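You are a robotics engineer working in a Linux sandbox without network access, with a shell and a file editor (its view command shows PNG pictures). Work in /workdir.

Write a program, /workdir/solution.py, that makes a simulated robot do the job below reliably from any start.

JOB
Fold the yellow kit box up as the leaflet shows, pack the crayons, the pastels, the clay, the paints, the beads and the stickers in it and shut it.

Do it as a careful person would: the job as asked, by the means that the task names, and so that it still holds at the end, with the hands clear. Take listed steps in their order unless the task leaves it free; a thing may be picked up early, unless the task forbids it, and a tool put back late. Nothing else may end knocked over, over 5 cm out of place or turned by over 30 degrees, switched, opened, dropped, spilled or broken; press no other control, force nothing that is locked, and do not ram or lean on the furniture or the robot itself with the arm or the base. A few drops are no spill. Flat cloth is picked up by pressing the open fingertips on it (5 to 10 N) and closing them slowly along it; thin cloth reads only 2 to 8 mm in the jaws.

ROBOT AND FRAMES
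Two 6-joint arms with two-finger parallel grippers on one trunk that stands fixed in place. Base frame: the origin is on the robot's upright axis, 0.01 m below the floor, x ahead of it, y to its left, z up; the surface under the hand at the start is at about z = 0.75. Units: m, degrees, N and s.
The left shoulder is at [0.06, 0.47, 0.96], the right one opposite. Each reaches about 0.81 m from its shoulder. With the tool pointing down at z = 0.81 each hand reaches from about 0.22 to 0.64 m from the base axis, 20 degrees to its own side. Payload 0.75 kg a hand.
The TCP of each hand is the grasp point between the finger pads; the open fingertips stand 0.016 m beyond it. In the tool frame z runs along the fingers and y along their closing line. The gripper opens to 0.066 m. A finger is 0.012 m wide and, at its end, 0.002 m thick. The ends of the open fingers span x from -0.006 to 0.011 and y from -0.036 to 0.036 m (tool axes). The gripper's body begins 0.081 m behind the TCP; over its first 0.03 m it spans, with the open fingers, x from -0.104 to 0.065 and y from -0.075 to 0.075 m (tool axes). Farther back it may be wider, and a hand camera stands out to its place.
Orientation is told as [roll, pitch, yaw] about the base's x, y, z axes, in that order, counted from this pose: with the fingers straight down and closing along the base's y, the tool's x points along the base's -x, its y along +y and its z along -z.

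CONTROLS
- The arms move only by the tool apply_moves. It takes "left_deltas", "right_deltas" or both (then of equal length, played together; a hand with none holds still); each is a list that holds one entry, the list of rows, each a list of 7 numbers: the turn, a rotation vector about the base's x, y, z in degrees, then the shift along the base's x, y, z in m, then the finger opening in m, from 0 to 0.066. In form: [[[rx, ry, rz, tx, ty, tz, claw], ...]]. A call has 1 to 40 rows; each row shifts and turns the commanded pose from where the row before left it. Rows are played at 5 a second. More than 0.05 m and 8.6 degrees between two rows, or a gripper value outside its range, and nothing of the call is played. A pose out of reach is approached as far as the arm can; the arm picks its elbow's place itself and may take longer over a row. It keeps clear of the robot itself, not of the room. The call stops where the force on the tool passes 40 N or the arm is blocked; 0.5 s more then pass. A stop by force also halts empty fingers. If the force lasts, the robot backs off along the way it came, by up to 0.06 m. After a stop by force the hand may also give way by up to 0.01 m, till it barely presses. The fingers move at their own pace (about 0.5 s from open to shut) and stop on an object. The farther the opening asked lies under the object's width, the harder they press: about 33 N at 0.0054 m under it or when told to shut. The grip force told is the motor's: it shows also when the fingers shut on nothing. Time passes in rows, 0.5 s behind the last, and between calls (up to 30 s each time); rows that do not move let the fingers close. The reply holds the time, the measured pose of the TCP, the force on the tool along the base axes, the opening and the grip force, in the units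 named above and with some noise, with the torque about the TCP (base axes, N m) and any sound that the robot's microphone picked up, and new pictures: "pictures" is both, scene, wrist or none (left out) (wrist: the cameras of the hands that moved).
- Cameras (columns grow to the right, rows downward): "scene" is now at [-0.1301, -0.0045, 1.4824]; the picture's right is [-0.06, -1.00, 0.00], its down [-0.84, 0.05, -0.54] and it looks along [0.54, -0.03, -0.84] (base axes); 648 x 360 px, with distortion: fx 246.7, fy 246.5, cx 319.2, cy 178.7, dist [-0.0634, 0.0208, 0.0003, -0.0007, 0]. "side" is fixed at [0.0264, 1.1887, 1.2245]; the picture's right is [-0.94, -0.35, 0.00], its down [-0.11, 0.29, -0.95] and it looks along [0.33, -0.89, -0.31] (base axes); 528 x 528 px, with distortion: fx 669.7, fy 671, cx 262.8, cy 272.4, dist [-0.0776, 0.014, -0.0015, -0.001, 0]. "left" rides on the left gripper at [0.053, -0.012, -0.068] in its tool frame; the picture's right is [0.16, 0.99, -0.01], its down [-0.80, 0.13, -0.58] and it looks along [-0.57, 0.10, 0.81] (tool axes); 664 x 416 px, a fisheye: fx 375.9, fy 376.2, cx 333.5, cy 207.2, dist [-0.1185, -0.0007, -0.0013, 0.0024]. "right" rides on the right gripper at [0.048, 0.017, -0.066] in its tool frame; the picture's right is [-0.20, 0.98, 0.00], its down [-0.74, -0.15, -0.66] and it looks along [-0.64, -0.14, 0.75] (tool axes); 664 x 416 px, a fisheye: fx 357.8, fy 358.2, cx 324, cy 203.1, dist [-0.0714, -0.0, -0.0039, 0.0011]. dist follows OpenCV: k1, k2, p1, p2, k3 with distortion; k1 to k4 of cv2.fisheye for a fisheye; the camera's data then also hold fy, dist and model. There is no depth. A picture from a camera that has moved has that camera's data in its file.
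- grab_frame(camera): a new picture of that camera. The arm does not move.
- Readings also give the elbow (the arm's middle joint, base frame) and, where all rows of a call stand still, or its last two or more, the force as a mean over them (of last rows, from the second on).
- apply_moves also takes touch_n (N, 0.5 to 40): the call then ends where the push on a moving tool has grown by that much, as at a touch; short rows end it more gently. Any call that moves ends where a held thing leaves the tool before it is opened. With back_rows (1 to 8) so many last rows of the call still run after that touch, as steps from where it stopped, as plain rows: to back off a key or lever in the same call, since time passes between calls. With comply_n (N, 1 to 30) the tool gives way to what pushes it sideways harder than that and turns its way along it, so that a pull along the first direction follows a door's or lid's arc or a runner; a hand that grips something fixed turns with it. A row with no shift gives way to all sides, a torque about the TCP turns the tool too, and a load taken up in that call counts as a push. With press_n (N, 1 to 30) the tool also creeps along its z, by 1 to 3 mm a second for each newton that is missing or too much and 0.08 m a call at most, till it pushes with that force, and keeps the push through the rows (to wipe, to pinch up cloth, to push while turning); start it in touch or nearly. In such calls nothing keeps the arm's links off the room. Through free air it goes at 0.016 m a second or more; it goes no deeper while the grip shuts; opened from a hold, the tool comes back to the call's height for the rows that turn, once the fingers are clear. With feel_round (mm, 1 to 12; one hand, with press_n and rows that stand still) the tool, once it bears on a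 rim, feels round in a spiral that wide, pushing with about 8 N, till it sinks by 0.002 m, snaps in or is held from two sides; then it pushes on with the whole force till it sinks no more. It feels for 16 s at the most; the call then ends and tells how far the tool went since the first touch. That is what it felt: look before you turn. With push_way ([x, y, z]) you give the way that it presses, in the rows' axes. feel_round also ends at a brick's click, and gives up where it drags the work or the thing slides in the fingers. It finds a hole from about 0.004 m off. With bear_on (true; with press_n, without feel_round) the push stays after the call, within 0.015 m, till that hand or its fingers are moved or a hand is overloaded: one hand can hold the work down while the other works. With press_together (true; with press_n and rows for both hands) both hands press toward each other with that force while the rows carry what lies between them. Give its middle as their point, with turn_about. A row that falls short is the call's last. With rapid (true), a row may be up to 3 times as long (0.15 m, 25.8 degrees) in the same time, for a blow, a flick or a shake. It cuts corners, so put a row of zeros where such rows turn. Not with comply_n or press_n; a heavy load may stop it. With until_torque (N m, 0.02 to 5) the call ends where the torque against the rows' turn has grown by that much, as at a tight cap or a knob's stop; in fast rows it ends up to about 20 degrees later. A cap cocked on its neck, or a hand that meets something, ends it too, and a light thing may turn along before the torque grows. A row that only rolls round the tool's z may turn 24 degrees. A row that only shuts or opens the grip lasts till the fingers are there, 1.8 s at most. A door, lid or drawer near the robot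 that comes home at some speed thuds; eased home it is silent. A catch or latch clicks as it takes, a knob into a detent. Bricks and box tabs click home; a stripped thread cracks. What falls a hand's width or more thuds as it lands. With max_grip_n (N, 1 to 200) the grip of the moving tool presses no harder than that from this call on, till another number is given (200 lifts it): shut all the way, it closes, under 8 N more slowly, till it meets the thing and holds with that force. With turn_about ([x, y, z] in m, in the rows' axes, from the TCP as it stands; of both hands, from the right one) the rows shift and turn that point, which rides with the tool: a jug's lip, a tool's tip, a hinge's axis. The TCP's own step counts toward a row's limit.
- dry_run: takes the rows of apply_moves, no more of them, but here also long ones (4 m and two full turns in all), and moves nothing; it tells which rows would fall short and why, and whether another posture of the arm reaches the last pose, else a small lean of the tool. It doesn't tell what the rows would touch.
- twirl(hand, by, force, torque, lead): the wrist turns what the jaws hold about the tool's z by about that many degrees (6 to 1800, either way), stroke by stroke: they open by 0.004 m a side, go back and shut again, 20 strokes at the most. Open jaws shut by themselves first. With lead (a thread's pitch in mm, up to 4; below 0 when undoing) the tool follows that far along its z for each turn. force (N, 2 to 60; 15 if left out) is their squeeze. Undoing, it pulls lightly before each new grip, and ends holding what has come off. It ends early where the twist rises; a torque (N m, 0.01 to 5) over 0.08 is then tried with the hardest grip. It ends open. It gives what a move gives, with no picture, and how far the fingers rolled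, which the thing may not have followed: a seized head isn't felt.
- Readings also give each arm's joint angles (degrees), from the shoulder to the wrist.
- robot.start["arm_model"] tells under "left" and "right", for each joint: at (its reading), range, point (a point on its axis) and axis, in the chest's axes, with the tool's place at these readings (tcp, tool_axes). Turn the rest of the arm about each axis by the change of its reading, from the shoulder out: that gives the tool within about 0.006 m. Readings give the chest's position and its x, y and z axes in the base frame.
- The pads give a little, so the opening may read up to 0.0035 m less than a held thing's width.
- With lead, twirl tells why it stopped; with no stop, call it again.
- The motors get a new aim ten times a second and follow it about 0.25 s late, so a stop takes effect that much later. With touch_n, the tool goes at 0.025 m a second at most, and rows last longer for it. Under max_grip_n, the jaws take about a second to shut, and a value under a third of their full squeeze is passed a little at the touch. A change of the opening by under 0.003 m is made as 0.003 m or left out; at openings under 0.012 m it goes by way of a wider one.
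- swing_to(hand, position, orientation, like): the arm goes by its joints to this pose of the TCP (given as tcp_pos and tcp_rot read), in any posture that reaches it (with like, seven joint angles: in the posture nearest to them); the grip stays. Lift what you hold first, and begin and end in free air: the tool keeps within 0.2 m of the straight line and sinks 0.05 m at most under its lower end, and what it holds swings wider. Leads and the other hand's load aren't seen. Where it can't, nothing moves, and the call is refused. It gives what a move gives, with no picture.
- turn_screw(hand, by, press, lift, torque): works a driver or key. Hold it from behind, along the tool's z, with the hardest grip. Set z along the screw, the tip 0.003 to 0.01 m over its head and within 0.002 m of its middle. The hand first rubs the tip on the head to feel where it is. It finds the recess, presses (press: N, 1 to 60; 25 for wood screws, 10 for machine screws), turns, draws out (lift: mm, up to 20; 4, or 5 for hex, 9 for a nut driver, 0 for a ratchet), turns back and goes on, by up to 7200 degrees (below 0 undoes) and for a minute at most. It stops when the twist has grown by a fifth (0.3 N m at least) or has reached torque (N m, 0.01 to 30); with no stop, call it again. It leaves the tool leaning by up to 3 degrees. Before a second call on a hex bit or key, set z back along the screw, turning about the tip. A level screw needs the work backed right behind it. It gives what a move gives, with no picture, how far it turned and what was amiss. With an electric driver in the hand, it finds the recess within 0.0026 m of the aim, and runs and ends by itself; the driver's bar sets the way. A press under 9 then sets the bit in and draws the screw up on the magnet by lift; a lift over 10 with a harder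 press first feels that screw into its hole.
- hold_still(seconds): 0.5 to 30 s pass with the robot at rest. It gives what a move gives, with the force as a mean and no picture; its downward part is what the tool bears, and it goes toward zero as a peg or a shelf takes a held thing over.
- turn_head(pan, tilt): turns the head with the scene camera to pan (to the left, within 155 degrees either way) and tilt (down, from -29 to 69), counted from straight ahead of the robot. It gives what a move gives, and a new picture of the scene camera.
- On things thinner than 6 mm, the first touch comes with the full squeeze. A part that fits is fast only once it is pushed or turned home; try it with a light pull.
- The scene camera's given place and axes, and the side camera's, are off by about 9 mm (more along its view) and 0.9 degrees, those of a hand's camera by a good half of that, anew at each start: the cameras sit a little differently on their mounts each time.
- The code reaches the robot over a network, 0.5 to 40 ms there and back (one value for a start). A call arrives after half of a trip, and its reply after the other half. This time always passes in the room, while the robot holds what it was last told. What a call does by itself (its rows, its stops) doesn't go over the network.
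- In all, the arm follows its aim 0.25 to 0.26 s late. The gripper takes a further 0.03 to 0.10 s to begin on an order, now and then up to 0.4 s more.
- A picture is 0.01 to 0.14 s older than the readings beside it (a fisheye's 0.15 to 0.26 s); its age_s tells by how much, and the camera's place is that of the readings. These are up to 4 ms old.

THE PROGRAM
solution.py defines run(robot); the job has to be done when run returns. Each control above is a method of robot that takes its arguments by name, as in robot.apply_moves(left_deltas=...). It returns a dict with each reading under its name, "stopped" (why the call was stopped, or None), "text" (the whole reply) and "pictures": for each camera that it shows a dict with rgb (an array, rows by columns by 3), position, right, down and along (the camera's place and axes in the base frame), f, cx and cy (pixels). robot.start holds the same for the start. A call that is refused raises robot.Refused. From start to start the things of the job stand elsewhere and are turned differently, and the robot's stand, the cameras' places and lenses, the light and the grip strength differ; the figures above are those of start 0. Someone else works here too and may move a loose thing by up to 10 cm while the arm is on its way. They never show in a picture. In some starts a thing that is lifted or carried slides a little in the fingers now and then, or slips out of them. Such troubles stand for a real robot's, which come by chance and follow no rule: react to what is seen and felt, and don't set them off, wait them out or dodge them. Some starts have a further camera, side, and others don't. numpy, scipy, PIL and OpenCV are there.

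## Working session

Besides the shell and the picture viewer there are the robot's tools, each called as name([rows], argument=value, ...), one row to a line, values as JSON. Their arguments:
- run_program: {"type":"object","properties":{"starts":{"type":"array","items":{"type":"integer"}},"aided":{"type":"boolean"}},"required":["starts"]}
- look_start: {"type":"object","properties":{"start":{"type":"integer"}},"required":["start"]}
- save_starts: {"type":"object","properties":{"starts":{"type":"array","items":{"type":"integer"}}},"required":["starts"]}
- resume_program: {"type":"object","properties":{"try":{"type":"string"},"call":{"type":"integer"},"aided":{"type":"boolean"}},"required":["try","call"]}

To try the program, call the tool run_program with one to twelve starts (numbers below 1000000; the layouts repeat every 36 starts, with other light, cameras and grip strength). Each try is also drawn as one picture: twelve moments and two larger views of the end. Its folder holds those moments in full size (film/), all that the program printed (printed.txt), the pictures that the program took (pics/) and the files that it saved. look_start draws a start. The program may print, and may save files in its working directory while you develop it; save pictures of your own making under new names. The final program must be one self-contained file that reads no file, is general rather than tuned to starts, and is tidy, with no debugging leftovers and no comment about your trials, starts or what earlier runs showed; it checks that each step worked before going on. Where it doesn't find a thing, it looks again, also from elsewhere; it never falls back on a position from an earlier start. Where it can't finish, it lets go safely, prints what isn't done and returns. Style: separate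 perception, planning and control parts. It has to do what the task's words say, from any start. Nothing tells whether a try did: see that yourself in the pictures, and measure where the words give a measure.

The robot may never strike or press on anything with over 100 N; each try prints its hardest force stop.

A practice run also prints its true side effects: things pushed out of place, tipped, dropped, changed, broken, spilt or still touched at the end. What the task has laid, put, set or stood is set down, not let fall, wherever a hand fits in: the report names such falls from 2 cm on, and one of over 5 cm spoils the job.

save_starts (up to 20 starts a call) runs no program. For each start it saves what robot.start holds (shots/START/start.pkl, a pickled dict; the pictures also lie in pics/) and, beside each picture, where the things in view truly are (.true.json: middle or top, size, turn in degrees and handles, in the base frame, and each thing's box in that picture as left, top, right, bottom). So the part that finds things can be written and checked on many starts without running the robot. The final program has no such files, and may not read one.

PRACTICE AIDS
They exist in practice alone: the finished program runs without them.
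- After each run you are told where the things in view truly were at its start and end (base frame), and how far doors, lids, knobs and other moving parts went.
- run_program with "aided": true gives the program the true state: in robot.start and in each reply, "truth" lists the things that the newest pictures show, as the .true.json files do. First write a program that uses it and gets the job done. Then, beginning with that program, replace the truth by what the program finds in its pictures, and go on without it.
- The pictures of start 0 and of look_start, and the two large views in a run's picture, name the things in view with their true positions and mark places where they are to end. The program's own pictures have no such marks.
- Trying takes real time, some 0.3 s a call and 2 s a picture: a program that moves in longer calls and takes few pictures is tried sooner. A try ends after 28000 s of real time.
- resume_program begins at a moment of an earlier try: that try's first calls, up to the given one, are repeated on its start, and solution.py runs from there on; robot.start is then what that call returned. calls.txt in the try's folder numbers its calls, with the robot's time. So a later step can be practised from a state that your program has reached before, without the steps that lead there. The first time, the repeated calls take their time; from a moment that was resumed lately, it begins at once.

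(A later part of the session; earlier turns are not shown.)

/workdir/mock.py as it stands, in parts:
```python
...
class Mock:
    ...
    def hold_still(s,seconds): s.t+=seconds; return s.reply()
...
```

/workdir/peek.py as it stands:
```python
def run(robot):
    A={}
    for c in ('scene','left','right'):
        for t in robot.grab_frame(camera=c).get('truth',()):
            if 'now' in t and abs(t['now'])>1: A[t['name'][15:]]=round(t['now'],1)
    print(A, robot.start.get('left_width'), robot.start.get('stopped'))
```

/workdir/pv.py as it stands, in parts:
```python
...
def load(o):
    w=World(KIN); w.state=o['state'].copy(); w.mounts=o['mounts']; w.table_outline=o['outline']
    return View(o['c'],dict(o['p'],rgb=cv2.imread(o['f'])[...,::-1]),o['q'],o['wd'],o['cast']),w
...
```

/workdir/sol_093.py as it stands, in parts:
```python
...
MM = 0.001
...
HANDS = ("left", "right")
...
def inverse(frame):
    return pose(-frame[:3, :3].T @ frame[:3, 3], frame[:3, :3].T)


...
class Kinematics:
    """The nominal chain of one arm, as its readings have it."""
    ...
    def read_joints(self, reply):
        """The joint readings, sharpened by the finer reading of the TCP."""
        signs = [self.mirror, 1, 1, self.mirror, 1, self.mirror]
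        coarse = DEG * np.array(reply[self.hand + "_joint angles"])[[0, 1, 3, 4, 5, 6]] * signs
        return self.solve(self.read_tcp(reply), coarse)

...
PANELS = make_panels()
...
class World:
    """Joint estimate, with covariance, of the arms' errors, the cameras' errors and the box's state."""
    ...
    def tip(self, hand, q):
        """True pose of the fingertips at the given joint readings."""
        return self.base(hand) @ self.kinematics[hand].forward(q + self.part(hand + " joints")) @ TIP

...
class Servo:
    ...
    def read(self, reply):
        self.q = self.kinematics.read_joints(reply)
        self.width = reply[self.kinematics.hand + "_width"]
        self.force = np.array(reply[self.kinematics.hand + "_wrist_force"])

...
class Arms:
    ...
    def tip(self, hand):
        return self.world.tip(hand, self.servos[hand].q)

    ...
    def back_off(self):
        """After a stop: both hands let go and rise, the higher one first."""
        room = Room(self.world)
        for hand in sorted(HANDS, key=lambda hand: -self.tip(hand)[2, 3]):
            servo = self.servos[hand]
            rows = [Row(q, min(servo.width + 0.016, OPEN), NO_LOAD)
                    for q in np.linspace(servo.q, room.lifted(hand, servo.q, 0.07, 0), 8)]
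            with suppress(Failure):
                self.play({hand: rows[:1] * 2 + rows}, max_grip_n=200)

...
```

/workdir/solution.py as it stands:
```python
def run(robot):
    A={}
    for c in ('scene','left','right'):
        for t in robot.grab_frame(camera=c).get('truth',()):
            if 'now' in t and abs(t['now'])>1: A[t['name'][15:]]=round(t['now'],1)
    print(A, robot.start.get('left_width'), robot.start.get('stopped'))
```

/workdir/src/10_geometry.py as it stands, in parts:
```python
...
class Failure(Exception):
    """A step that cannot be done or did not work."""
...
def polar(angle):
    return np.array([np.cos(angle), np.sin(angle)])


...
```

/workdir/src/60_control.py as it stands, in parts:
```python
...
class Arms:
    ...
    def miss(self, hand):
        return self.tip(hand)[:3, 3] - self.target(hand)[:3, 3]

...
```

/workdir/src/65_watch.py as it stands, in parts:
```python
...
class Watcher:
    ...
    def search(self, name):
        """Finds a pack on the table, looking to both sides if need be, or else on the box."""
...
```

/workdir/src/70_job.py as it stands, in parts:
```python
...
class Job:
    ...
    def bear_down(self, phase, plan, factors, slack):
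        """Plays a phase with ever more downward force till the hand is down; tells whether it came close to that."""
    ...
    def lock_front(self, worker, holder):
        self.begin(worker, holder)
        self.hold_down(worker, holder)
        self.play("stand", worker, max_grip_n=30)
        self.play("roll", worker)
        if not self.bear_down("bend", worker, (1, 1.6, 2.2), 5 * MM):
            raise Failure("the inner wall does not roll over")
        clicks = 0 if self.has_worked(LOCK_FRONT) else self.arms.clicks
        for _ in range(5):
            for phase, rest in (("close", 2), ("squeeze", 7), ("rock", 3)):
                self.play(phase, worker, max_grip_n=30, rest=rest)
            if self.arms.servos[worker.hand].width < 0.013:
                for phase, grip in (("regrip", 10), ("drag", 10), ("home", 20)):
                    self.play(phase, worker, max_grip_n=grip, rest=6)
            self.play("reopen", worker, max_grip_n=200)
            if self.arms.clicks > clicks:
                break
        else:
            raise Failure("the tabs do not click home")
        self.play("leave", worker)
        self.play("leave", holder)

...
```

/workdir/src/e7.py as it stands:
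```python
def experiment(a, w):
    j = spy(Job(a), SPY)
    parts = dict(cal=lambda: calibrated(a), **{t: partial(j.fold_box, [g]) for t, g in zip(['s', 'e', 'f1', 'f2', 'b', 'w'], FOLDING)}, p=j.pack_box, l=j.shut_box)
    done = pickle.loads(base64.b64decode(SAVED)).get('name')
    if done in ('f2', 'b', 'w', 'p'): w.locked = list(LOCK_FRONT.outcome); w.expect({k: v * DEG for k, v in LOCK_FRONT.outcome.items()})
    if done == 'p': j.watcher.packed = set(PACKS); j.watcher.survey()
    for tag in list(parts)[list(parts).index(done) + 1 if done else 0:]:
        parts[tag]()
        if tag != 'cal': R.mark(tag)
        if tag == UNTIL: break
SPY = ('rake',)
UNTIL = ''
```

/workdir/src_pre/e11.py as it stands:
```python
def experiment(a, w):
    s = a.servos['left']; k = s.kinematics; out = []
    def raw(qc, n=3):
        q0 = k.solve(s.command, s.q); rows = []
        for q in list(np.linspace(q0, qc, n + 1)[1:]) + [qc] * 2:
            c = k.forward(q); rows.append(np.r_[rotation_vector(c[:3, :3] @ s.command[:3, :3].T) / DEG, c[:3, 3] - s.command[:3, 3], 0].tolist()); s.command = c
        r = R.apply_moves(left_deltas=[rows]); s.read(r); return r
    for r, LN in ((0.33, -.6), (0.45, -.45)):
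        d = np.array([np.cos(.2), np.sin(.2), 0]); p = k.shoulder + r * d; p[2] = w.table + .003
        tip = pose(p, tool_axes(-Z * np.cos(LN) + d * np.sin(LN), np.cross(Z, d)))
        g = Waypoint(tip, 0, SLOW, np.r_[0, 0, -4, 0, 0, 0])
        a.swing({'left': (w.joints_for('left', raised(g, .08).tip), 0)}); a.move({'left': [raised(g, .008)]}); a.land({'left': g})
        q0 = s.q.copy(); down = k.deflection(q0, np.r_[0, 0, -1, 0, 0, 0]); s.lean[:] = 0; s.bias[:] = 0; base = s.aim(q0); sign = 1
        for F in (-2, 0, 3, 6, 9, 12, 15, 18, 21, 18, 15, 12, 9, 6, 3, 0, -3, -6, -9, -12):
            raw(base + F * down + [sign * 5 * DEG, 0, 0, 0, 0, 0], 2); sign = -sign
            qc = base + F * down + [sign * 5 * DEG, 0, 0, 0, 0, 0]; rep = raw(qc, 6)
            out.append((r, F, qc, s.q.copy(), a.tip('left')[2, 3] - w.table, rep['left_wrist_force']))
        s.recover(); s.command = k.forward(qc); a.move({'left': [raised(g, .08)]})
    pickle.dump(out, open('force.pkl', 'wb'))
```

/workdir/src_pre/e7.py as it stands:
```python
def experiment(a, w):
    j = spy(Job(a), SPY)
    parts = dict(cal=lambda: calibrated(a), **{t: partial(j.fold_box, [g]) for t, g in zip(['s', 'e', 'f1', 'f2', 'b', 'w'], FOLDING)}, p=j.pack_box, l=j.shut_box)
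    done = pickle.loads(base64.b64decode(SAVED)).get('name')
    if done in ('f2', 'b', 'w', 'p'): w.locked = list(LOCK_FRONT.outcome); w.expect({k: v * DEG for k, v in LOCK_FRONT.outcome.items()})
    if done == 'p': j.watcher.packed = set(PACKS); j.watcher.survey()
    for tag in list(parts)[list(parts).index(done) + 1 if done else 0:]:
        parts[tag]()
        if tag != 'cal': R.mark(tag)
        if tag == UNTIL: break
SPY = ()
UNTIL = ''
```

resume_program(try="093_start1034", call=200, aided=true)

```text
start 1034: the program ran to its end; ended at 483 s after 3 calls; force stops 1, the hardest at 40 N; side effects: none; picture: runs/095_start1034/film.png
truly, at the start (base frame, m): yellow kit box middle [0.411, -0.036, 0.733], turned 161.0 degrees; crayons middle [0.619, 0.227, 0.74], turned 59.0 degrees; yellow kit box inside top [0.41, -0.037, 0.735], turned 161.0 degrees; pastels middle [0.379, 0.246, 0.741], turned -120.0 degrees; clay middle [0.298, -0.476, 0.743], turned 98.0 degrees; paints middle [0.502, 0.336, 0.741], turned -23.0 degrees; beads middle [0.476, -0.544, 0.742], turned 1.0 degrees; stickers middle [0.463, -0.439, 0.739], turned -7.0 degrees; yellow kit box lid middle [0.338, -0.252, 0.733], turned to 0.0 degrees (shut 90.0, open 0.0); yellow kit box back wall middle [0.373, -0.146, 0.733], turned to -0.0 degrees (shut 90.0, open 0.0); yellow kit box left lid wing middle [0.442, -0.291, 0.733], turned to 0.0 degrees (shut 90.0, open 0.0); yellow kit box left back ear middle [0.489, -0.185, 0.733], turned to 0.0 degrees (shut 90.0, open 0.0); yellow kit box right lid wing middle [0.231, -0.219, 0.733], turned to 0.0 degrees (shut 90.0, open 0.0); yellow kit box right back ear middle [0.259, -0.107, 0.733], turned to 0.0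 degrees (shut 90.0, open 0.0); yellow kit box lid flap middle [0.303, -0.353, 0.733], turned to 0.0 degrees (shut 90.0, open 0.0); yellow kit box right side middle [0.296, 0.003, 0.733], turned to 0.0 degrees (shut 90.0, open 0.0)
truly, at the end (base frame, m): yellow kit box middle [0.366, -0.033, 0.733], turned 170.0 degrees; crayons middle [0.619, 0.227, 0.74], turned 59.0 degrees; yellow kit box inside top [0.366, -0.035, 0.735], turned 170.0 degrees; pastels middle [0.379, 0.246, 0.741], turned -120.0 degrees; clay middle [0.298, -0.476, 0.743], turned 98.0 degrees; paints middle [0.502, 0.336, 0.741], turned -23.0 degrees; beads middle [0.476, -0.544, 0.742], turned 1.0 degrees; stickers middle [0.463, -0.439, 0.739], turned -7.0 degrees; yellow kit box inner wall middle [0.39, 0.103, 0.791], turned to 1.1 degrees (shut 90.0, open 0.0); yellow kit box left front ear middle [0.453, 0.045, 0.763], turned to 82.4 degrees (shut 90.0, open 0.0); yellow kit box wall top middle [0.389, 0.099, 0.764], turned to 49.0 degrees (shut 90.0, open 0.0); yellow kit box back wall middle [0.346, -0.148, 0.733], turned to 0.0 degrees (shut 90.0, open 0.0); yellow kit box left back ear middle [0.451, -0.166, 0.757], turned to -12.4 degrees (shut 90.0, open 0.0); yellow kit box front wall middle [0.385, 0.078, 0.747], turned to 32.5 degrees (shut 90.0, open 0.0); yellow kit box right front ear middle [0.31, 0.072, 0.763], turned to 77.9 degrees (shut 90.0, open 0.0); yellow kit box right back ear middle [0.238, -0.127, 0.756], turned to -18.5 degrees (shut 90.0, open 0.0)
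truly, parts that move: yellow kit box lid turns from 90 (shut) to 0 (open) degrees: 0 at the start, 0 to 0 on the way, -0 at the end; yellow kit box back wall turns from 90 (shut) to 0 (open) degrees: -0 at the start, -0 to 0.7 on the way, 0 at the end; yellow kit box left lid wing turns from 90 (shut) to 0 (open) degrees: 0 at the start, 0 to 0.1 on the way, 0.1 at the end; yellow kit box left back ear turns from 90 (shut) to 0 (open) degrees: 0 at the start, -27.9 to 0 on the way, -12.4 at the end; yellow kit box right lid wing turns from 90 (shut) to 0 (open) degrees: 0 at the start, 0 to 0 on the way, 0 at the end; yellow kit box right back ear turns from 90 (shut) to 0 (open) degrees: 0 at the start, -40.5 to 0 on the way, -18.5 at the end; yellow kit box lid flap turns from 90 (shut) to 0 (open) degrees: 0 at the start, 0 to 0 on the way, 0 at the end; yellow kit box right side turns from 90 (shut) to 0 (open) degrees: 0 at the start, 0 to 149.8 on the way, 79.5 at the end
{'inner wall': 1.1, 'left front ear': 82.4, 'wall top': 49.0, 'left back ear': -12.4, 'front wall': 32.5, 'right front ear': 77.9, 'right back ear': -18.5} 0.0039 None
```

```bash
cd /workdir && python3 - <<'E'
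import pickle,glob,re
for r in ['072_start109','072_start112','072_start63','077_start130','077_start136','078_start161','079_start161','079_start167']:
    P=pickle.load(open(f'runs/{r}/log.pkl','rb')); a,b=P['marks']['f1']['n'],P['marks']['f2']['n']
    print('==',r)
    for l in open(f'runs/{r}/say.txt'):
        m=re.match(r'\[(\d+)\]',l)
        if m and a<=int(m[1])<=b and not re.search('hop|== mark',l): print('  ',l.strip()[:125])
E
```

```text
== 072_start109
   [199] agreeing [129, 199]
   [199] seen err -0.1 -1.5 0.4 fw=31/30 wt=46/48 iw=2/1
   [199] plan front_loc l 0.14 [0, 1] r 0.32 [0.0, 0.06, 28, 25, 0]
   [211] pressed 33.9
   [212] pressed 33.7
   [213] ! stopped in row 12 (left hand): FORCE at 40 N (the readings are from af
   [213] FAILED stopped in row 12 (left hand): the force on the tool passed its limit at 40 N (t
   [220] agreeing [215, 140]
   [220] seen err 0.3 0.1 -0.2 fw=57/57 wt=17/56 iw=43/1 rs=72/nan rfe=82/nan ls=72/73 lfe=91/84
   [220] plan front_loc l 0.16 [0, 1] r 0.32 [0.0, 0.06, 28, 25, 0]
   [229] ! stopped in row 11 (left hand): FORCE at 40 N (the readings are from af
   [229] FAILED stopped in row 11 (left hand): the force on the tool passed its limit at 40 N (t
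   [236] agreeing [202, 151]
   [236] seen err 0.0 -0.1 -0.2 fw=57/57 wt=15/56 iw=56/12 rs=84/nan rfe=88/nan ls=84/84 lfe=91/84
   [236] plan front_loc l 0.17 [0, 1] r 0.32 [0.0, 0.06, 28, 25, 0]
   [245] pressed -7.4
   [246] ! stopped in row 11 (left hand): the held thing left the tool; the comma
   [249] ! heard: click, click
   [260] agreeing [215, 225]
   [260] seen err 0.9 -1.0 -0.2 fw=88/90 wt=42/82 iw=110/97 rs=90/89 rfe=89/90 ls=88/89 lfe=90/90
   [265] agreeing [183, 192]
   [265] seen err 0.9 0.1 -0.3 fw=90/90 wt=80/82 iw=100/97 rs=89/nan rfe=90/nan ls=89/89 lfe=90/90
   [265] plan ear_foldi r 0.72 ['right back ear', 30, 60, -1] l 0.47 [0.0, -0.01, 28, -25, 180]
== 072_start112
   [234] agreeing [168, 199]
   [234] seen err 1.2 5.2 -0.2 fw=35/34 wt=40/48 iw=3/1
   [234] plan front_loc l 0.09 [0, 1] r 0.28 [0.0, 0.06, 15, 25, 180]
   [244] ! stopped in row 12 (left hand): FORCE at 40 N (the readings are from af
   [244] FAILED stopped in row 12 (left hand): the force on the tool passed its limit at 40 N (t
   [251] agreeing [127, 208]
   [251] seen err 1.2 3.5 -0.3 fw=47/51 wt=47/57 iw=42/28 rs=86/85 rfe=92/83 ls=82/84 lfe=87/83
   [251] plan front_loc l 0.09 [0, 1] r 0.29 [0.0, 0.06, 15, 25, 180]
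   [261] pressed -6.0
   [264] ! heard: click, click
   [275] agreeing [127, 252]
   [275] seen err -0.2 4.1 -0.5 fw=84/90 wt=49/82 iw=118/97 rs=87/nan rfe=91/90 ls=90/89 lfe=89/90
   [280] agreeing [151, 133]
   [280] seen err 0.2 0.9 -0.2 fw=90/90 wt=80/82 iw=100/97 rs=89/nan rfe=90/nan ls=89/89 lfe=90/90
   [280] plan ear_foldi r 0.73 ['right back ear', 30, 40, -1] l 1.25 [0.05, 30, 1]
== 072_start63
   [189] agreeing [147, 167]
   [189] seen err 0.6 2.3 -0.2 fw=31/32 wt=46/49 iw=3/-0
   [189] plan front_loc l 0.07 [0, 1] r 0.43 [0.0, 0.06, 28, 0, 0]
   [198] ! stopped in row 12 (left hand): FORCE at 40 N (the readings are from af
   [198] FAILED stopped in row 12 (left hand): the force on the tool passed its limit at 40 N (t
   [205] agreeing [193, 160]
   [205] seen err 1.0 1.2 -0.1 fw=50/51 wt=26/57 iw=58/21 rs=82/nan rfe=92/80 ls=85/85 lfe=95/84
   [205] plan front_loc l 0.07 [0, 1] r 0.42 [0.0, 0.06, 28, 0, 0]
   [215] pressed -5.6
   [216] ! stopped in row 7 (left hand): the held thing left the tool; the comman
   [219] ! heard: click, click
   [230] agreeing [245, 166]
   [230] seen err -0.0 5.6 -0.1 fw=85/90 wt=73/82 iw=102/98 rs=87/89 rfe=90/90 ls=89/nan lfe=91/90
   [235] agreeing [200, 149]
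   [235] seen err 0.8 1.7 0.0 fw=90/90 wt=80/82 iw=100/98 rs=89/89 rfe=90/90 ls=89/nan lfe=90/90
   [235] plan ear_foldi r 0.78 ['right back ear', 30, 40, 1] l 0.69 [0.0, -0.01, 28, -50, 180]
== 077_start130
   [187] agreeing [99, 174]
   [187] seen err 1.6 0.4 -0.1 fw=35/34 wt=45/48 iw=3/1
   [187] plan front_loc l 0.06 [0, 1] r 0.43 [0.0, 0.06, 28, -25, 0]
   [198] pressed 8.7
   [199] pressed -6.2
   [219] FAILED the tabs do not click home
   [226] agreeing [109, 138]
   [226] seen err 2.5 -2.0 -0.4 fw=44/39 wt=79/32 iw=59/63 rs=92/90 rfe=101/86 rbe=-24/-33 ls=85/84 lfe=90/80
   [226] plan front_loc l 0.06 [0, 1] r 0.43 [0.0, 0.06, 28, -25, 0]
   [235] pressed -5.7
   [242] ! heard: click, click
   [249] agreeing [207, 115]
   [249] seen err 3.8 -0.2 -0.4 fw=91/90 wt=78/79 iw=100/100 rs=91/89 rfe=86/90 ls=87/89 lfe=86/90
   [254] agreeing [149, 135]
   [254] seen err 2.4 0.6 -0.6 fw=90/90 wt=80/79 iw=100/100 rs=89/89 rfe=90/90 ls=89/89 lfe=90/90
   [254] plan ear_foldi r 0.75 ['left back ear', 20, 20, -1] l 0.94 [0.04, -0.01, 15, 25, 180]
== 077_start136
   [188] agreeing [193, 196]
   [188] seen err 0.7 0.4 -0.0 fw=34/33 wt=46/48 iw=3/0
   [188] plan front_loc l 0.08 [0, 1] r 0.34 [0.0, 0.06, 28, 50, 180]
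   [196] ! stopped in row 12 (left hand): the held thing left the tool; the comma
   [198] ! stopped in row 13 (left hand): FORCE at 40 N (the readings are from af
   [198] FAILED stopped in row 13 (left hand): the force on the tool passed its limit at 40 N (t
   [205] agreeing [144, 192]
   [205] seen err 0.2 2.1 0.1 fw=53/53 wt=22/55 iw=35/-0 rs=86/nan rfe=83/80 rbe=-14/-22 ls=80/81 lfe=85/81
   [205] plan front_loc l 0.08 [0, 1] r 0.34 [0.0, 0.06, 28, 50, 180]
   [217] pressed -7.9
   [222] ! heard: click, click
   [231] agreeing [199, 230]
   [231] seen err 0.7 0.2 -0.0 fw=91/90 wt=69/80 iw=100/99 rs=89/90 rfe=89/90 rbe=-14/-22 ls=87/89 lfe=85/90
   [236] agreeing [181, 227]
   [236] seen err -0.9 0.1 -0.3 fw=90/90 wt=80/80 iw=100/99 rs=89/90 rfe=90/90 ls=89/89 lfe=90/90
   [236] plan ear_foldi r 0.48 ['left back ear', 20, 40, -1] l 0.74 [0.04, -0.01, 15, 50, 180]
== 078_start161
   [175] agreeing [197, 216]
   [175] seen err 1.9 1.1 -0.3 fw=36/35 wt=43/46 iw=3/0
   [175] plan front_loc l 0.12 [10, 1] r 0.34 [0.0, 0.06, 28, 50, 180]
   [185] pressed -4.3
   [188] ! stopped in row 16 (right hand): FORCE at 40 N (the readings are from a
   [188] FAILED stopped in row 16 (right hand): the force on the tool passed its limit at 40 N (
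   [195] agreeing [169, 258]
   [195] seen err 2.7 0.8 -0.2 fw=89/90 wt=74/78 iw=101/101 rs=90/89 rfe=89/nan ls=87/89 lfe=90/90
   [195] plan front_loc l 0.13 [10, 1] r 0.34 [0.0, 0.06, 28, 50, 180]
   [206] ! heard: click, click
   [206] pressed -12.6
   [208] ! stopped in row 2 (right hand): FORCE at 43 N (the readings are from af
   [208] FAILED stopped in row 2 (right hand): the force on the tool passed its limit at 43 N (t
   [215] agreeing [203, 242]
   [215] seen err 2.0 1.0 -0.1 fw=88/90 wt=80/81 iw=101/98 rs=89/89 rfe=89/90 ls=88/nan lfe=87/90
   [215] plan front_loc l 0.14 [10, 1] r 0.34 [0.0, 0.06, 28, 50, 180]
   [226] pressed -13.8
   [235] ! stopped in row 2 (right hand): FORCE at 40 N (the readings are from af
   [235] FAILED stopped in row 2 (right hand): the force on the tool passed its limit at 40 N (t
   [242] agreeing [204, 243]
   [242] seen err 1.7 0.9 -0.2 fw=89/89 wt=79/84 iw=101/95 rs=89/89 rfe=89/90 ls=89/nan lfe=87/90
   [242] plan front_loc l 0.14 [10, 1] r 0.34 [0.0, 0.06, 28, 50, 180]
   [254] pressed -14.4
   [256] ! stopped in row 2 (right hand): FORCE at 40 N (the readings are from af
   [256] FAILED stopped in row 2 (right hand): the force on the tool passed its limit at 40 N (t
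   [263] agreeing [214, 241]
   [263] seen err 1.6 1.1 -0.2 fw=89/89 wt=80/84 iw=100/95 rs=89/89 rfe=90/90 ls=89/nan lfe=90/90
   [268] agreeing [222, 222]
   [268] seen err 1.1 1.3 -0.2 fw=90/nan wt=80/84 iw=100/95 rs=89/89 rfe=90/90 ls=89/89 lfe=90/nan
   [268] plan ear_foldi r 0.34 ['left back ear', 10, 0, -1] l 0.84 [0.03, 30, 1]
== 079_start161
   [179] seen err 1.7 0.8 -0.3 fw=35/34 wt=45/47 iw=3/1
   [179] plan front_loc l 0.13 [10, 1] r 0.34 [0.0, 0.06, 28, 50, 180]
   [187] pressed 10.1
   [188] pressed -17.9
   [197] ! stopped in row 8 (left hand): the held thing left the tool; the comman
   [202] ! stopped in row 8 (left hand): the held thing left the tool; the comman
   [210] FAILED the tabs do not click home
   [217] seen err 2.0 0.2 -0.3 fw=39/38 wt=58/50 iw=15/26 rs=79/78 rfe=81/78 ls=80/nan lfe=89/81
   [217] plan front_loc l 0.30 [0, 1] r 0.34 [0.0, 0.06, 28, 50, 180]
   [228] pressed -10.1
   [238] ! heard: click, click
   [249] seen err 1.0 3.2 -0.1 fw=87/90 wt=75/82 iw=101/97 rs=88/89 rfe=89/90 ls=90/90 lfe=90/nan
   [254] seen err 1.4 1.4 -0.0 fw=90/90 wt=80/82 iw=100/97 rs=89/89 rfe=90/90 ls=89/nan lfe=90/nan
   [254] plan ear_foldi r 0.41 ['left back ear', 20, 20, -1] l 0.91 [0.03, 30, 1]
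== 079_start167
   [195] seen err 1.0 -0.4 0.1 fw=38/38 wt=44/45 iw=3/1
   [195] plan front_loc l 0.06 [0, 1] r 0.28 [0.0, 0.06, 15, -25, 180]
   [204] ! stopped in row 9 (left hand): FORCE at 54 N (the readings are from aft
   [204] FAILED stopped in row 9 (left hand): the force on the tool passed its limit at 54 N (th
   [211] seen err 1.7 1.6 -0.1 fw=50/50 wt=46/53 iw=10/1 rs=83/82 rfe=84/81 ls=77/nan lfe=68/82
   [211] plan front_loc l 0.16 [10, 1] r 0.21 [0.0, 0.06, 15, -25, 180]
   [221] pressed -6.9
   [222] ! stopped in row 10 (left hand): the held thing left the tool; the comma
   [227] ! heard: click, click
   [236] seen err 1.5 0.3 0.0 fw=91/90 wt=75/80 iw=105/99 rs=91/90 rfe=87/90 ls=89/89 lfe=86/90
   [241] seen err 0.3 0.4 -0.2 fw=90/90 wt=80/80 iw=100/99 rs=89/90 rfe=90/90 ls=89/89 lfe=90/90
   [241] plan ear_foldi r 0.48 ['left back ear', 20, 20, -1] l 0.77 [0.04, -0.01, 15, 25, 180]
```

```bash
cd /workdir && cat > lk.py <<'E'
import pickle,glob,re,sys
import numpy as np
exec(open('sol_093.py').read())
np.set_printoptions(precision=0,suppress=True)
def fingers(e,B):
    w=World({h:Kinematics(h) for h in HANDS}); w.state=e['state']; w.mounts=e['mounts']
    q=w.kinematics['left'].read_joints(e); T=inverse(B if B is not None else w.box)@w.tip('left',q); wd=e['left_width']
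    p=sorted([T[:3,3]+s*T[:3,1]*wd/2 for s in (1,-1)],key=lambda p:p[1]); y0=PANELS['front wall'].pivot[1]
    return 'o %4.0f %3.0f i %3.0f %3.0f w%3.0f g%3.0f'%((p[0][1]-y0)/MM,p[0][2]/MM,(p[1][1]-y0)/MM,p[1][2]/MM,wd/MM,e['left_gripper_force'])
fs=[f for a in sys.argv[1:] for f in sorted(glob.glob(f'runs/{a}*/log.pkl'))]
for f in fs:
    P=pickle.load(open(f,'rb')); L=P['log']; B=None
    for i,e in enumerate(L):
        if 'true' in e: B=e['true'][0]
        if e['kw'].get('max_grip_n')==30 and e['kw']['left_deltas'][0][-1][6]>0.06 and i+2<len(L) and 'left_width' in L[i+2]:
            print(f.split('/')[1].replace('start','').ljust(8),' | '.join(fingers(x,B) for x in L[i:i+3])[:10],'|',' | '.join(fingers(x,B) for x in L[i+1:i+3]), 'F%3.0f'%np.linalg.norm(L[i+2]['left_wrist_force']), 'STOP' if any(x.get('stopped') and 'force' in x['stopped'] for x in L[i:i+5]) else '')
E
python3 lk.py 072 077 078 079
```

```text
072_100  o   -1 789 | o    0 783 i  38 815 w 49 g  0 | o   -0 760 i  35 774 w 37 g  2 F  8 
072_103  o   -3 793 | o    1 787 i  39 820 w 50 g  1 | o   -1 766 i  35 781 w 39 g  1 F  2 
072_106  o   -0 779 | o   -3 772 i  35 805 w 50 g  0 | o   -0 759 i  37 775 w 40 g 10 F 20 
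072_109  o    1 799 | o    3 799 i  39 833 w 49 g  0 | o   13 798 i  48 815 w 39 g  0 F 35 STOP
072_109  o   -1 790 | o   -1 783 i  37 816 w 51 g  1 | o    0 785 i  42 804 w 46 g  6 F  4 STOP
072_109  o   -2 791 | o   -2 781 i  36 814 w 50 g  0 | o   -4 758 i  32 772 w 38 g  2 F  7 
072_112  o   -0 779 | o   -1 770 i  37 803 w 50 g  1 | o   -1 765 i  42 783 w 47 g  2 F  4 STOP
072_112  o   -2 776 | o   -2 766 i  36 799 w 50 g  1 | o   -3 745 i  33 759 w 38 g  2 F  7 
072_115  o   -4 776 | o   -3 772 i  35 805 w 50 g  0 | o   -4 752 i  32 767 w 39 g  1 F  3 
072_50   o   -2 776 | o   -1 771 i  37 803 w 50 g  0 | o   -0 760 i  36 775 w 39 g  1 F  6 
072_63   o    1 778 | o    0 773 i  37 805 w 50 g  0 | o    0 767 i  41 785 w 45 g  4 F  6 STOP
072_63   o    1 778 | o    0 770 i  38 802 w 50 g  1 | o   -1 747 i  35 762 w 38 g  1 F  9 
072_65   o   -2 780 | o   -2 772 i  36 805 w 50 g  0 | o    1 771 i  40 788 w 43 g 13 F 34 
072_66   o   -3 791 | o   -3 785 i  35 817 w 50 g  0 | o   -3 764 i  33 779 w 39 g  1 F  4 
072_88   o   -4 787 | o   -1 780 i  38 813 w 50 g  0 | o   -1 759 i  35 774 w 40 g  1 F  8 
072_93   o   -2 785 | o    0 780 i  38 812 w 50 g  0 | o    0 759 i  36 774 w 39 g  1 F  9 
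077_115  o   -1 773 | o   -1 770 i  38 806 w 53 g  0 | o   -5 749 i  35 760 w 42 g  2 F  7 
077_118  o   -3 790 | o   -0 785 i  38 820 w 52 g  0 | o   -1 766 i  37 777 w 40 g  1 F  5 
077_121  o   -2 782 | o   -1 777 i  38 812 w 52 g  0 | o   -6 755 i  34 766 w 42 g  1 F 10 
077_124  o   -4 785 | o   -2 783 i  37 818 w 53 g  0 | o   -3 762 i  37 774 w 42 g  1 F  8 
077_127  o   -3 768 | o   -1 767 i  37 803 w 52 g  0 | o   -4 747 i  37 758 w 42 g  1 F  7 
077_130  o   -8 773 | o  -24 773 i  17 810 w 55 g 26 | o   -6 761 i  38 774 w 46 g 28 F 30 
077_130  o   -2 774 | o   -5 768 i  34 803 w 53 g  0 | o   -3 747 i  37 759 w 41 g  0 F  5 
077_133  o   -3 785 | o   -0 784 i  39 819 w 52 g  0 | o   -1 760 i  38 771 w 41 g  1 F  8 
077_136  o   -7 783 | o    7 803 i  42 837 w 49 g  8 | o   10 802 i  45 837 w 50 g  0 F 27 STOP
077_136  o   -1 783 | o   -1 781 i  38 816 w 53 g  0 | o   -2 755 i  38 767 w 41 g  0 F  8 
077_139  o   -0 790 | o   -1 787 i  38 822 w 52 g  0 | o   -1 766 i  37 777 w 40 g  0 F  1 
077_142  o   -2 770 | o   -4 767 i  35 803 w 53 g  0 | o    1 766 i  43 779 w 44 g 12 F 33 
077_65   o   -5 775 | o   -4 773 i  35 808 w 53 g  0 | o   -6 754 i  34 765 w 42 g  1 F  8 
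077_88   o   -8 781 | o    4 795 i  44 833 w 56 g 17 | o   -3 765 i  40 778 w 45 g 22 F 14 
078_144  o   -3 789 | o   -2 788 i  37 823 w 52 g  0 | o   -4 766 i  36 777 w 42 g  1 F  8 
078_147  o    1 785 | o   -1 780 i  38 815 w 52 g  0 | o   -3 760 i  37 771 w 41 g  1 F 12 
078_149  o   -2 780 | o   -3 773 i  36 807 w 52 g  0 | o   -5 752 i  36 763 w 42 g  2 F  7 
078_150  o   -1 775 | o   -2 773 i  36 807 w 51 g  0 | o   -3 751 i  38 763 w 42 g  1 F  1 
078_152  o   -2 772 | o   -1 769 i  38 804 w 52 g  0 | o   -3 750 i  38 762 w 42 g  1 F  9 
078_153  o    0 784 | o    1 780 i  40 816 w 53 g  0 | o   -0 757 i  39 768 w 40 g  4 F  5 
078_155  o   -2 777 | o   -1 772 i  38 808 w 52 g  1 | o   -1 751 i  39 762 w 42 g  1 F  8 
078_156  o   -4 778 | o   -2 775 i  36 810 w 52 g  0 | o   -3 752 i  37 763 w 41 g  1 F  5 
078_159  o   -5 772 | o   -3 770 i  36 806 w 53 g  0 | o    1 758 i  40 770 w 41 g  1 F  3 
078_161  o   -1 788 | o   -0 784 i  38 820 w 53 g  0 | o   -3 763 i  37 774 w 41 g  1 F  7 
078_161  o   -1 789 | o   -1 781 i  38 817 w 53 g  1 | o   -8 754 i  33 766 w 42 g  0 F 12 STOP
078_161  o   -0 788 | o   -1 780 i  38 815 w 53 g  0 | o   -6 753 i  34 764 w 42 g  0 F 10 
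078_161  o   -0 787 | o   -1 781 i  39 816 w 53 g  1 | o   -3 753 i  37 763 w 41 g  0 F  7 STOP
078_162  o   -2 774 | o   -1 772 i  38 808 w 53 g  0 | o   -3 750 i  37 762 w 42 g  1 F  8 
079_145  o    1 788 | o    1 782 i  39 817 w 52 g  0 | o   -2 762 i  39 773 w 43 g  1 F  8 
079_146  o   -6 777 | o   -2 773 i  37 808 w 52 g  0 | o   -3 754 i  37 765 w 42 g  2 F  7 
079_148  o   -0 774 | o   -0 769 i  39 804 w 53 g  1 | o   -3 747 i  38 758 w 42 g  1 F  6 
079_155  o   -4 774 | o   -1 772 i  38 807 w 52 g  0 | o   -2 752 i  36 763 w 39 g  1 F  9 
079_161  o   -8 784 | o  -19 777 i  23 813 w 55 g 20 | o   -7 775 i  41 789 w 50 g 31 F 25 
079_161  o   -5 784 | o   -2 780 i  37 815 w 53 g  1 | o   -3 756 i  38 767 w 42 g  1 F  9 
079_164  o   -2 772 | o   -0 771 i  38 806 w 52 g  0 | o   -0 749 i  40 761 w 42 g  1 F  8 
079_167  o   -7 774 | o    1 788 i  42 825 w 55 g 17 | o   -0 788 i  49 814 w 55 g 17 F  2 STOP
079_167  o   -1 774 | o   -2 771 i  37 807 w 53 g  0 | o   -2 747 i  38 759 w 42 g  1 F  7 
079_168  o   -3 774 | o   -0 774 i  39 809 w 52 g  0 | o   -1 749 i  39 761 w 41 g  1 F  6 
079_170  o   -3 773 | o   -2 768 i  37 804 w 52 g  0 | o   -3 749 i  35 760 w 40 g  1 F  8 
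079_176  o   -1 770 | o   -1 767 i  38 803 w 53 g  1 | o   -3 744 i  38 756 w 42 g  0 F  3 
079_177  o   -2 774 | o   -3 772 i  36 807 w 53 g  0 | o   -4 751 i  36 762 w 41 g  1 F  8 
079_179  o   -0 778 | o   -2 773 i  37 808 w 52 g  0 | o    1 772 i  42 785 w 44 g  5 F 35 
```

```bash
cd /workdir && grep -A14 "def standing" runs/072_start109/solution.py | cut -c1-130; sed -i 's/T=inverse(B if B is not None else w.box)@w.tip(.left.,q); wd/T=inverse(B if B is not None else w.box)@w.tip("left",q); T[2,3]=w.tip("left",q)[2,3]-w.table; wd/' lk.py; python3 lk.py 072 077 078 079 | awk '{print $1,$3,$4,"|",$7,$8,"|",$0 ~ /STOP/ ? "STOP":""}' | paste - - - | column -t -s$'\t'; grep -n "WALL\b.*=\|^CARD\|front wall\|wall top\|inner wall" src/30_box.py | head; python3 - <<'E'
import numpy as np
for curl in (38,45,50,58):
    print(curl,[ (h, round(float(np.hypot(50-h+53.5*np.cos(np.radians(curl)),1.5+53.5*np.sin(np.radians(curl)))),1)) for h in (30,33,35,37,40,43)])
E
```

```text
    def standing(wall, force=0.0, gap=0.0):
        normal = polar(wall + np.pi / 2)
        return crease.place(1, 0.042 * polar(wall) - CARD / 2 * normal + (gap, 0), np.interp(wall / DEG, (50, 90), (50, 67)),
                            force=crease.vector(force * normal), angles=front_chain(wall, 58 * DEG)[0])

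    def rolling(curl):
        angles, edge, direction = front_chain(np.pi / 2, curl * DEG)
        point = edge - 0.013 * polar(direction) - CARD / 2 * polar(direction + np.pi / 2)
        across, up = CARD / 2 - point[0], point[1] - np.interp(curl, (36, 80, 128), (0.04, 0.033, 0.016))
        return crease.place(-1, point, np.arctan2(up, across) / DEG, np.hypot(across, up), pace=SLOW, angles=angles,
                            force=crease.vector((np.interp(curl, (90, 130), (-2, 0)), np.interp(curl, (40, 80, 100, 128, 145), (0,

    def astride(outward, up, width, down=0, tilt=0, pace=MEDIUM):
        return crease.place(0, (outward, up), tilt, width, pace=pace, force=-down * Z, angles=front_chain(np.pi / 2, np.pi)[0])

4:CARD = 0.003
5:HALF_DEPTH, WALL, LID = 0.0915, 0.05, 0.1746
17:        "front wall": Panel("floor", (0, -0.0915), -X, symmetric([(0.097, -0.1415), (0.097, -0.0915)]), (1, 3)),
18:        "wall top": Panel("front wall", (0, -0.1415), -X, symmetric([(0.094, -0.1485), (0.094, -0.1415)]), (1, 3)),
19:        "inner wall": Panel("wall top", (0, -0.1485), -X, symmetric(
38 [(30, 71.1), (33, 68.5), (35, 66.7), (37, 65.0), (40, 62.5), (43, 60.0)]
45 [(30, 69.9), (33, 67.5), (35, 65.9), (37, 64.3), (40, 61.9), (43, 59.6)]
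50 [(30, 69.0), (33, 66.7), (35, 65.1), (37, 63.6), (40, 61.4), (43, 59.3)]
58 [(30, 67.3), (33, 65.2), (35, 63.8), (37, 62.5), (40, 60.6), (43, 58.7)]bash: column: command not found
```

```bash
cd /workdir && python3 lk.py 072 077 078 079 | awk '{printf "%s %s %s > %s %s > %s %s\n", $1,$3,$4,$7,$8,$19,($0 ~ /STOP/ ? "STOP":"")}' | paste - - - 
```

```text
072_100 -1 42 > 0 36 > 14 	072_103 -3 42 > 1 36 > 15 	072_106 -0 45 > -3 38 > 25 
072_109 1 51 > 3 51 > 50 STOP	072_109 -1 42 > -1 35 > 37 STOP	072_109 -2 43 > -2 33 > 10 
072_112 -0 46 > -1 37 > 32 STOP	072_112 -2 43 > -2 33 > 12 	072_115 -4 41 > -3 37 > 17 
072_50 -2 42 > -1 37 > 25 	072_63 1 43 > 0 37 > 31 STOP	072_63 1 42 > 0 34 > 12 
072_65 -2 42 > -2 35 > 33 	072_66 -3 44 > -3 37 > 16 	072_88 -4 42 > -1 35 > 14 
072_93 -2 42 > 0 36 > 16 	077_115 -1 38 > -1 35 > 13 	077_118 -3 39 > -0 34 > 15 
077_121 -2 40 > -1 35 > 13 	077_124 -4 38 > -2 36 > 16 	077_127 -3 37 > -1 36 > 15 
077_130 -8 37 > -24 38 > 25 	077_130 -2 39 > -5 33 > 12 	077_133 -3 37 > -0 36 > 12 
077_136 -7 38 > 7 57 > 56 STOP	077_136 -1 37 > -1 35 > 10 	077_139 -0 39 > -1 36 > 15 
077_142 -2 39 > -4 36 > 34 	077_65 -5 37 > -4 35 > 16 	077_88 -8 36 > 4 50 > 20 
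078_144 -3 39 > -2 37 > 16 	078_147 1 40 > -1 34 > 15 	078_149 -2 40 > -3 33 > 12 
078_150 -1 39 > -2 37 > 16 	078_152 -2 38 > -1 35 > 16 	078_153 0 38 > 1 35 > 12 
078_155 -2 39 > -1 35 > 13 	078_156 -4 39 > -2 36 > 12 	078_159 -5 38 > -3 36 > 24 
078_161 -1 40 > -0 36 > 14 	078_161 -1 40 > -1 33 > 6 STOP	078_161 -0 39 > -1 31 > 5 
078_161 -0 39 > -1 32 > 4 STOP	078_162 -2 37 > -1 36 > 14 	079_145 1 38 > 1 32 > 12 
079_146 -6 38 > -2 34 > 15 	079_148 -0 39 > -0 34 > 11 	079_155 -4 36 > -1 34 > 14 
079_161 -8 36 > -19 29 > 27 	079_161 -5 36 > -2 32 > 7 	079_164 -2 37 > -0 35 > 13 
079_167 -7 38 > 1 52 > 52 STOP	079_167 -1 38 > -2 35 > 11 	079_168 -3 37 > -0 37 > 12 
079_170 -3 40 > -2 36 > 16 	079_176 -1 37 > -1 34 > 11 	079_177 -2 39 > -3 37 > 15 
079_179 -0 38 > -2 33 > 32 		
```

```bash
cd /workdir && python3 - <<'E'
def sub(f,a,b):
    s=open(f).read(); assert s.count(a)==1,(f,a,s.count(a)); open(f,'w').write(s.replace(a,b))
sub('src/55_strokes.py','''        normal = polar(wall + np.pi / 2)
        point = np.interp(wall / DEG, (35, 70), (0.042, 0.037)) * polar(wall) - CARD / 2 * normal + (gap, 0)
''','''        """The finger pushes so near the wall's top that the inner wall's edge swings past the other finger."""
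        normal = polar(wall + np.pi / 2)
        point = 0.0415 * polar(wall) - CARD / 2 * normal + (gap, 0)
''')
sub('src/70_job.py','''        if not self.bear_down("bend", worker, (1, 1.6, 2.2), 5 * MM):
''','''        if np.linalg.norm(self.arms.miss(worker.hand)) > 12 * MM:
            raise Failure("a finger has caught on the front wall")
        if not self.bear_down("bend", worker, (1, 1.6, 2.2), 5 * MM):
''')
s=open('src/e7.py').read().replace("UNTIL = ''","UNTIL = 'f2'"); open('src/e23.py','w').write(s)
E
python3 build.py e23.py 079_start167 f1
```

```text
resume 079_start167 call 195
```

resume_program(try="079_start167", call=195, aided=true)

```text
start 167: the program ran to its end; ended at 537 s after 32 calls; force stops 0; side effects: none; picture: runs/096_start167/film.png
truly, at the start (base frame, m): yellow kit box middle [0.419, 0.139, 0.739], turned 164.0 degrees; crayons middle [0.436, -0.259, 0.746], turned 166.0 degrees; yellow kit box inside top [0.419, 0.137, 0.74], turned 164.0 degrees; pastels middle [0.542, 0.428, 0.747], turned -105.0 degrees; clay middle [0.52, -0.439, 0.749], turned 30.0 degrees; paints middle [0.63, 0.257, 0.746], turned -80.0 degrees; beads middle [0.599, -0.269, 0.747], turned -12.0 degrees; stickers middle [0.271, 0.351, 0.746], turned -136.0 degrees; yellow kit box lid middle [0.358, -0.081, 0.739], turned to 0.0 degrees (shut 90.0, open 0.0); yellow kit box lid flap middle [0.329, -0.184, 0.739], turned to 0.0 degrees (shut 90.0, open 0.0); yellow kit box right lid wing middle [0.25, -0.054, 0.739], turned to 0.0 degrees (shut 90.0, open 0.0); yellow kit box back wall middle [0.388, 0.026, 0.739], turned to -0.0 degrees (shut 90.0, open 0.0); yellow kit box right side middle [0.302, 0.172, 0.739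], turned to 0.0 degrees (shut 90.0, open 0.0); yellow kit box left lid wing middle [0.464, -0.114, 0.739], turned to 0.0 degrees (shut 90.0, open 0.0); yellow kit box front wall middle [0.451, 0.251, 0.739], turned to -0.0 degrees (shut 90.0, open 0.0); yellow kit box right front ear middle [0.334, 0.285, 0.739], turned to -0.0 degrees (shut 90.0, open 0.0)
truly, at the end (base frame, m): yellow kit box middle [0.371, 0.096, 0.739], turned 154.0 degrees; crayons middle [0.436, -0.259, 0.746], turned 166.0 degrees; yellow kit box inside top [0.37, 0.094, 0.74], turned 154.0 degrees; pastels middle [0.542, 0.428, 0.747], turned -105.0 degrees; clay middle [0.52, -0.439, 0.749], turned 30.0 degrees; paints middle [0.63, 0.257, 0.746], turned -80.0 degrees; beads middle [0.599, -0.269, 0.747], turned -12.0 degrees; stickers middle [0.271, 0.351, 0.746], turned -136.0 degrees; yellow kit box wall top middle [0.41, 0.175, 0.789], turned to 80.4 degrees (shut 90.0, open 0.0); yellow kit box left side middle [0.458, 0.053, 0.764], turned to 88.7 degrees (shut 90.0, open 0.0); yellow kit box inner wall middle [0.408, 0.172, 0.765], turned to 98.6 degrees (shut 90.0, open 0.0); yellow kit box front wall middle [0.411, 0.178, 0.764], turned to 89.5 degrees (shut 90.0, open 0.0); yellow kit box left front ear middle [0.471, 0.145, 0.764], turned to 89.6 degrees (shut 90.0, open 0.0); yellow kit box lid middle [0.27, -0.109, 0.739], turned to -0.0 degrees (shut 90.0, open 0.0); yellow kit box right side middle [0.284, 0.139, 0.764], turned to 89.9 degrees (shut 90.0, open 0.0); yellow kit box left back ear middle [0.41, -0.053, 0.764], turned to -9.2 degrees (shut 90.0, open 0.0)
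truly, parts that move: yellow kit box lid turns from 90 (shut) to 0 (open) degrees: 0 at the start, 0 to 0 on the way, -0 at the end; yellow kit box lid flap turns from 90 (shut) to 0 (open) degrees: 0 at the start, 0 to 0 on the way, 0 at the end; yellow kit box right lid wing turns from 90 (shut) to 0 (open) degrees: 0 at the start, 0 to 0 on the way, 0 at the end; yellow kit box back wall turns from 90 (shut) to 0 (open) degrees: -0 at the start, -0.1 to 0.5 on the way, 0 at the end; yellow kit box right side turns from 90 (shut) to 0 (open) degrees: 0 at the start, 0 to 152.4 on the way, 89.9 at the end; yellow kit box left lid wing turns from 90 (shut) to 0 (open) degrees: 0 at the start, 0 to 0.1 on the way, 0.1 at the end; yellow kit box front wall turns from 90 (shut) to 0 (open) degrees: -0 at the start, -0 to 91.3 on the way, 89.5 at the end; yellow kit box right front ear turns from 90 (shut) to 0 (open) degrees: -0 at the start, -50.6 to 138.1 on the way, 89.6 at the end
```

```bash
cd /workdir && cat > multi.py <<'E'
# multi.py exp.py mark run...   one dev build that can resume any of the runs
import sys,subprocess,re,pickle
S={}
for r in sys.argv[3:]:
    out=subprocess.run(['python3','build.py',sys.argv[1],r,sys.argv[2]],capture_output=True,text=True).stdout; print(out.strip())
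    n=int(out.split()[-1]); L=pickle.load(open(f'runs/{r}/log.pkl','rb'))['log']
    t=[e['time_s'] for e in L if e['n']<=n and 'time_s' in e][-1]
    s=open('solution.py').read(); S[t]=re.search(r"^SAVED='(.*)'$",s,re.M)[1]
print(list(S))
s+='\nALL=%r\n_run=run\ndef run(robot):\n    global SAVED\n    t=robot.start.get("time_s") or robot.hold_still(seconds=0.5)["time_s"]\n    SAVED=ALL[min(ALL,key=lambda k:abs(k-t))]\n    _run(robot)\n'%S
open('solution.py','w').write(s)
E
python3 lk.py 096; python3 multi.py e23.py f1 077_start130 079_start161 072_start109
```

```text
096_167  o   -2  43 | o   -0  35 i  39  71 w 53 g  0 | o   -1  15 i  39  26 w 41 g  1 F  6 
resume 077_start130 call 187
resume 079_start161 call 179
resume 072_start109 call 199
[430.7, 408.8, 432.1]
```

```bash
cd /workdir && sed -i 's/\["time_s"\]$/["time_s"]-0.8/' solution.py && tail -5 solution.py | cut -c1-120
```

```text
def run(robot):
    global SAVED
    t=robot.start.get("time_s") or robot.hold_still(seconds=0.5)["time_s"]-0.8
    SAVED=ALL[min(ALL,key=lambda k:abs(k-t))]
    _run(robot)
```

resume_program(try="077_start130", call=187, aided=true)

```text
start 130: the program ran to its end; ended at 506 s after 32 calls; force stops 0; side effects: none; picture: runs/097_start130/film.png
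truly, at the start (base frame, m): yellow kit box middle [0.364, 0.208, 0.736], turned -179.0 degrees; crayons middle [0.417, 0.517, 0.743], turned 122.0 degrees; yellow kit box inside top [0.364, 0.207, 0.738], turned -179.0 degrees; pastels middle [0.438, -0.211, 0.744], turned 129.0 degrees; clay middle [0.269, 0.457, 0.745], turned 68.0 degrees; paints middle [0.242, 0.55, 0.744], turned 112.0 degrees; beads middle [0.388, -0.304, 0.745], turned -6.0 degrees; stickers middle [0.543, -0.378, 0.743], turned 26.0 degrees; yellow kit box right lid wing middle [0.256, -0.025, 0.736], turned to 0.0 degrees (shut 90.0, open 0.0); yellow kit box front wall middle [0.363, 0.325, 0.736], turned to -0.0 degrees (shut 90.0, open 0.0); yellow kit box wall top middle [0.363, 0.353, 0.736], turned to -0.0 degrees (shut 90.0, open 0.0); yellow kit box lid middle [0.367, -0.02, 0.736], turned to 0.0 degrees (shut 90.0, open 0.0); yellow kit box inner wall middle [0.362, 0.381, 0.736], turned to 0.0 degrees (shut 90.0, open 0.0); yellow kit box right back ear middle [0.244, 0.091, 0.736], turned to 0.0 degrees (shut 90.0, open 0.0); yellow kit box right front ear middle [0.241, 0.324, 0.736], turned to -0.0 degrees (shut 90.0, open 0.0); yellow kit box back wall middle [0.366, 0.092, 0.736], turned to -0.0 degrees (shut 90.0, open 0.0)
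truly, at the end (base frame, m): yellow kit box middle [0.36, 0.128, 0.736], turned 153.0 degrees; crayons middle [0.417, 0.517, 0.743], turned 122.0 degrees; yellow kit box inside top [0.359, 0.127, 0.738], turned 153.0 degrees; pastels middle [0.438, -0.211, 0.744], turned 129.0 degrees; clay middle [0.269, 0.457, 0.745], turned 68.0 degrees; paints middle [0.242, 0.55, 0.744], turned 112.0 degrees; beads middle [0.388, -0.304, 0.745], turned -6.0 degrees; stickers middle [0.543, -0.378, 0.743], turned 26.0 degrees; yellow kit box wall top middle [0.4, 0.207, 0.787], turned to 81.5 degrees (shut 90.0, open 0.0); yellow kit box right side middle [0.274, 0.172, 0.762], turned to 90.0 degrees (shut 90.0, open 0.0); yellow kit box lid middle [0.256, -0.075, 0.736], turned to -0.0 degrees (shut 90.0, open 0.0); yellow kit box inner wall middle [0.398, 0.204, 0.763], turned to 97.5 degrees (shut 90.0, open 0.0); yellow kit box right front ear middle [0.34, 0.237, 0.761], turned to 89.6 degrees (shut 90.0, open 0.0); yellow kit box front wall middle [0.402, 0.21, 0.762], turned to 89.5 degrees (shut 90.0, open 0.0); yellow kit box left back ear middle [0.398, -0.021, 0.761], turned to -11.4 degrees (shut 90.0, open 0.0); yellow kit box left lid wing middle [0.354, -0.129, 0.736], turned to 0.1 degrees (shut 90.0, open 0.0)
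truly, parts that move: yellow kit box right lid wing turns from 90 (shut) to 0 (open) degrees: 0 at the start, 0 to 0 on the way, 0 at the end; yellow kit box front wall turns from 90 (shut) to 0 (open) degrees: -0 at the start, -0 to 90.5 on the way, 89.5 at the end; yellow kit box wall top turns from 90 (shut) to 0 (open) degrees: -0 at the start, -0 to 98.3 on the way, 81.5 at the end; yellow kit box lid turns from 90 (shut) to 0 (open) degrees: 0 at the start, 0 to 0.2 on the way, -0 at the end; yellow kit box inner wall turns from 90 (shut) to 0 (open) degrees: 0 at the start, 0 to 109.2 on the way, 97.5 at the end; yellow kit box right back ear turns from 90 (shut) to 0 (open) degrees: 0 at the start, -62.4 to 0.1 on the way, -33.3 at the end; yellow kit box right front ear turns from 90 (shut) to 0 (open) degrees: -0 at the start, -59.8 to 138 on the way, 89.6 at the end; yellow kit box back wall turns from 90 (shut) to 0 (open) degrees: -0 at the start, -0.4 to 0.9 on the way, -0 at the end
```

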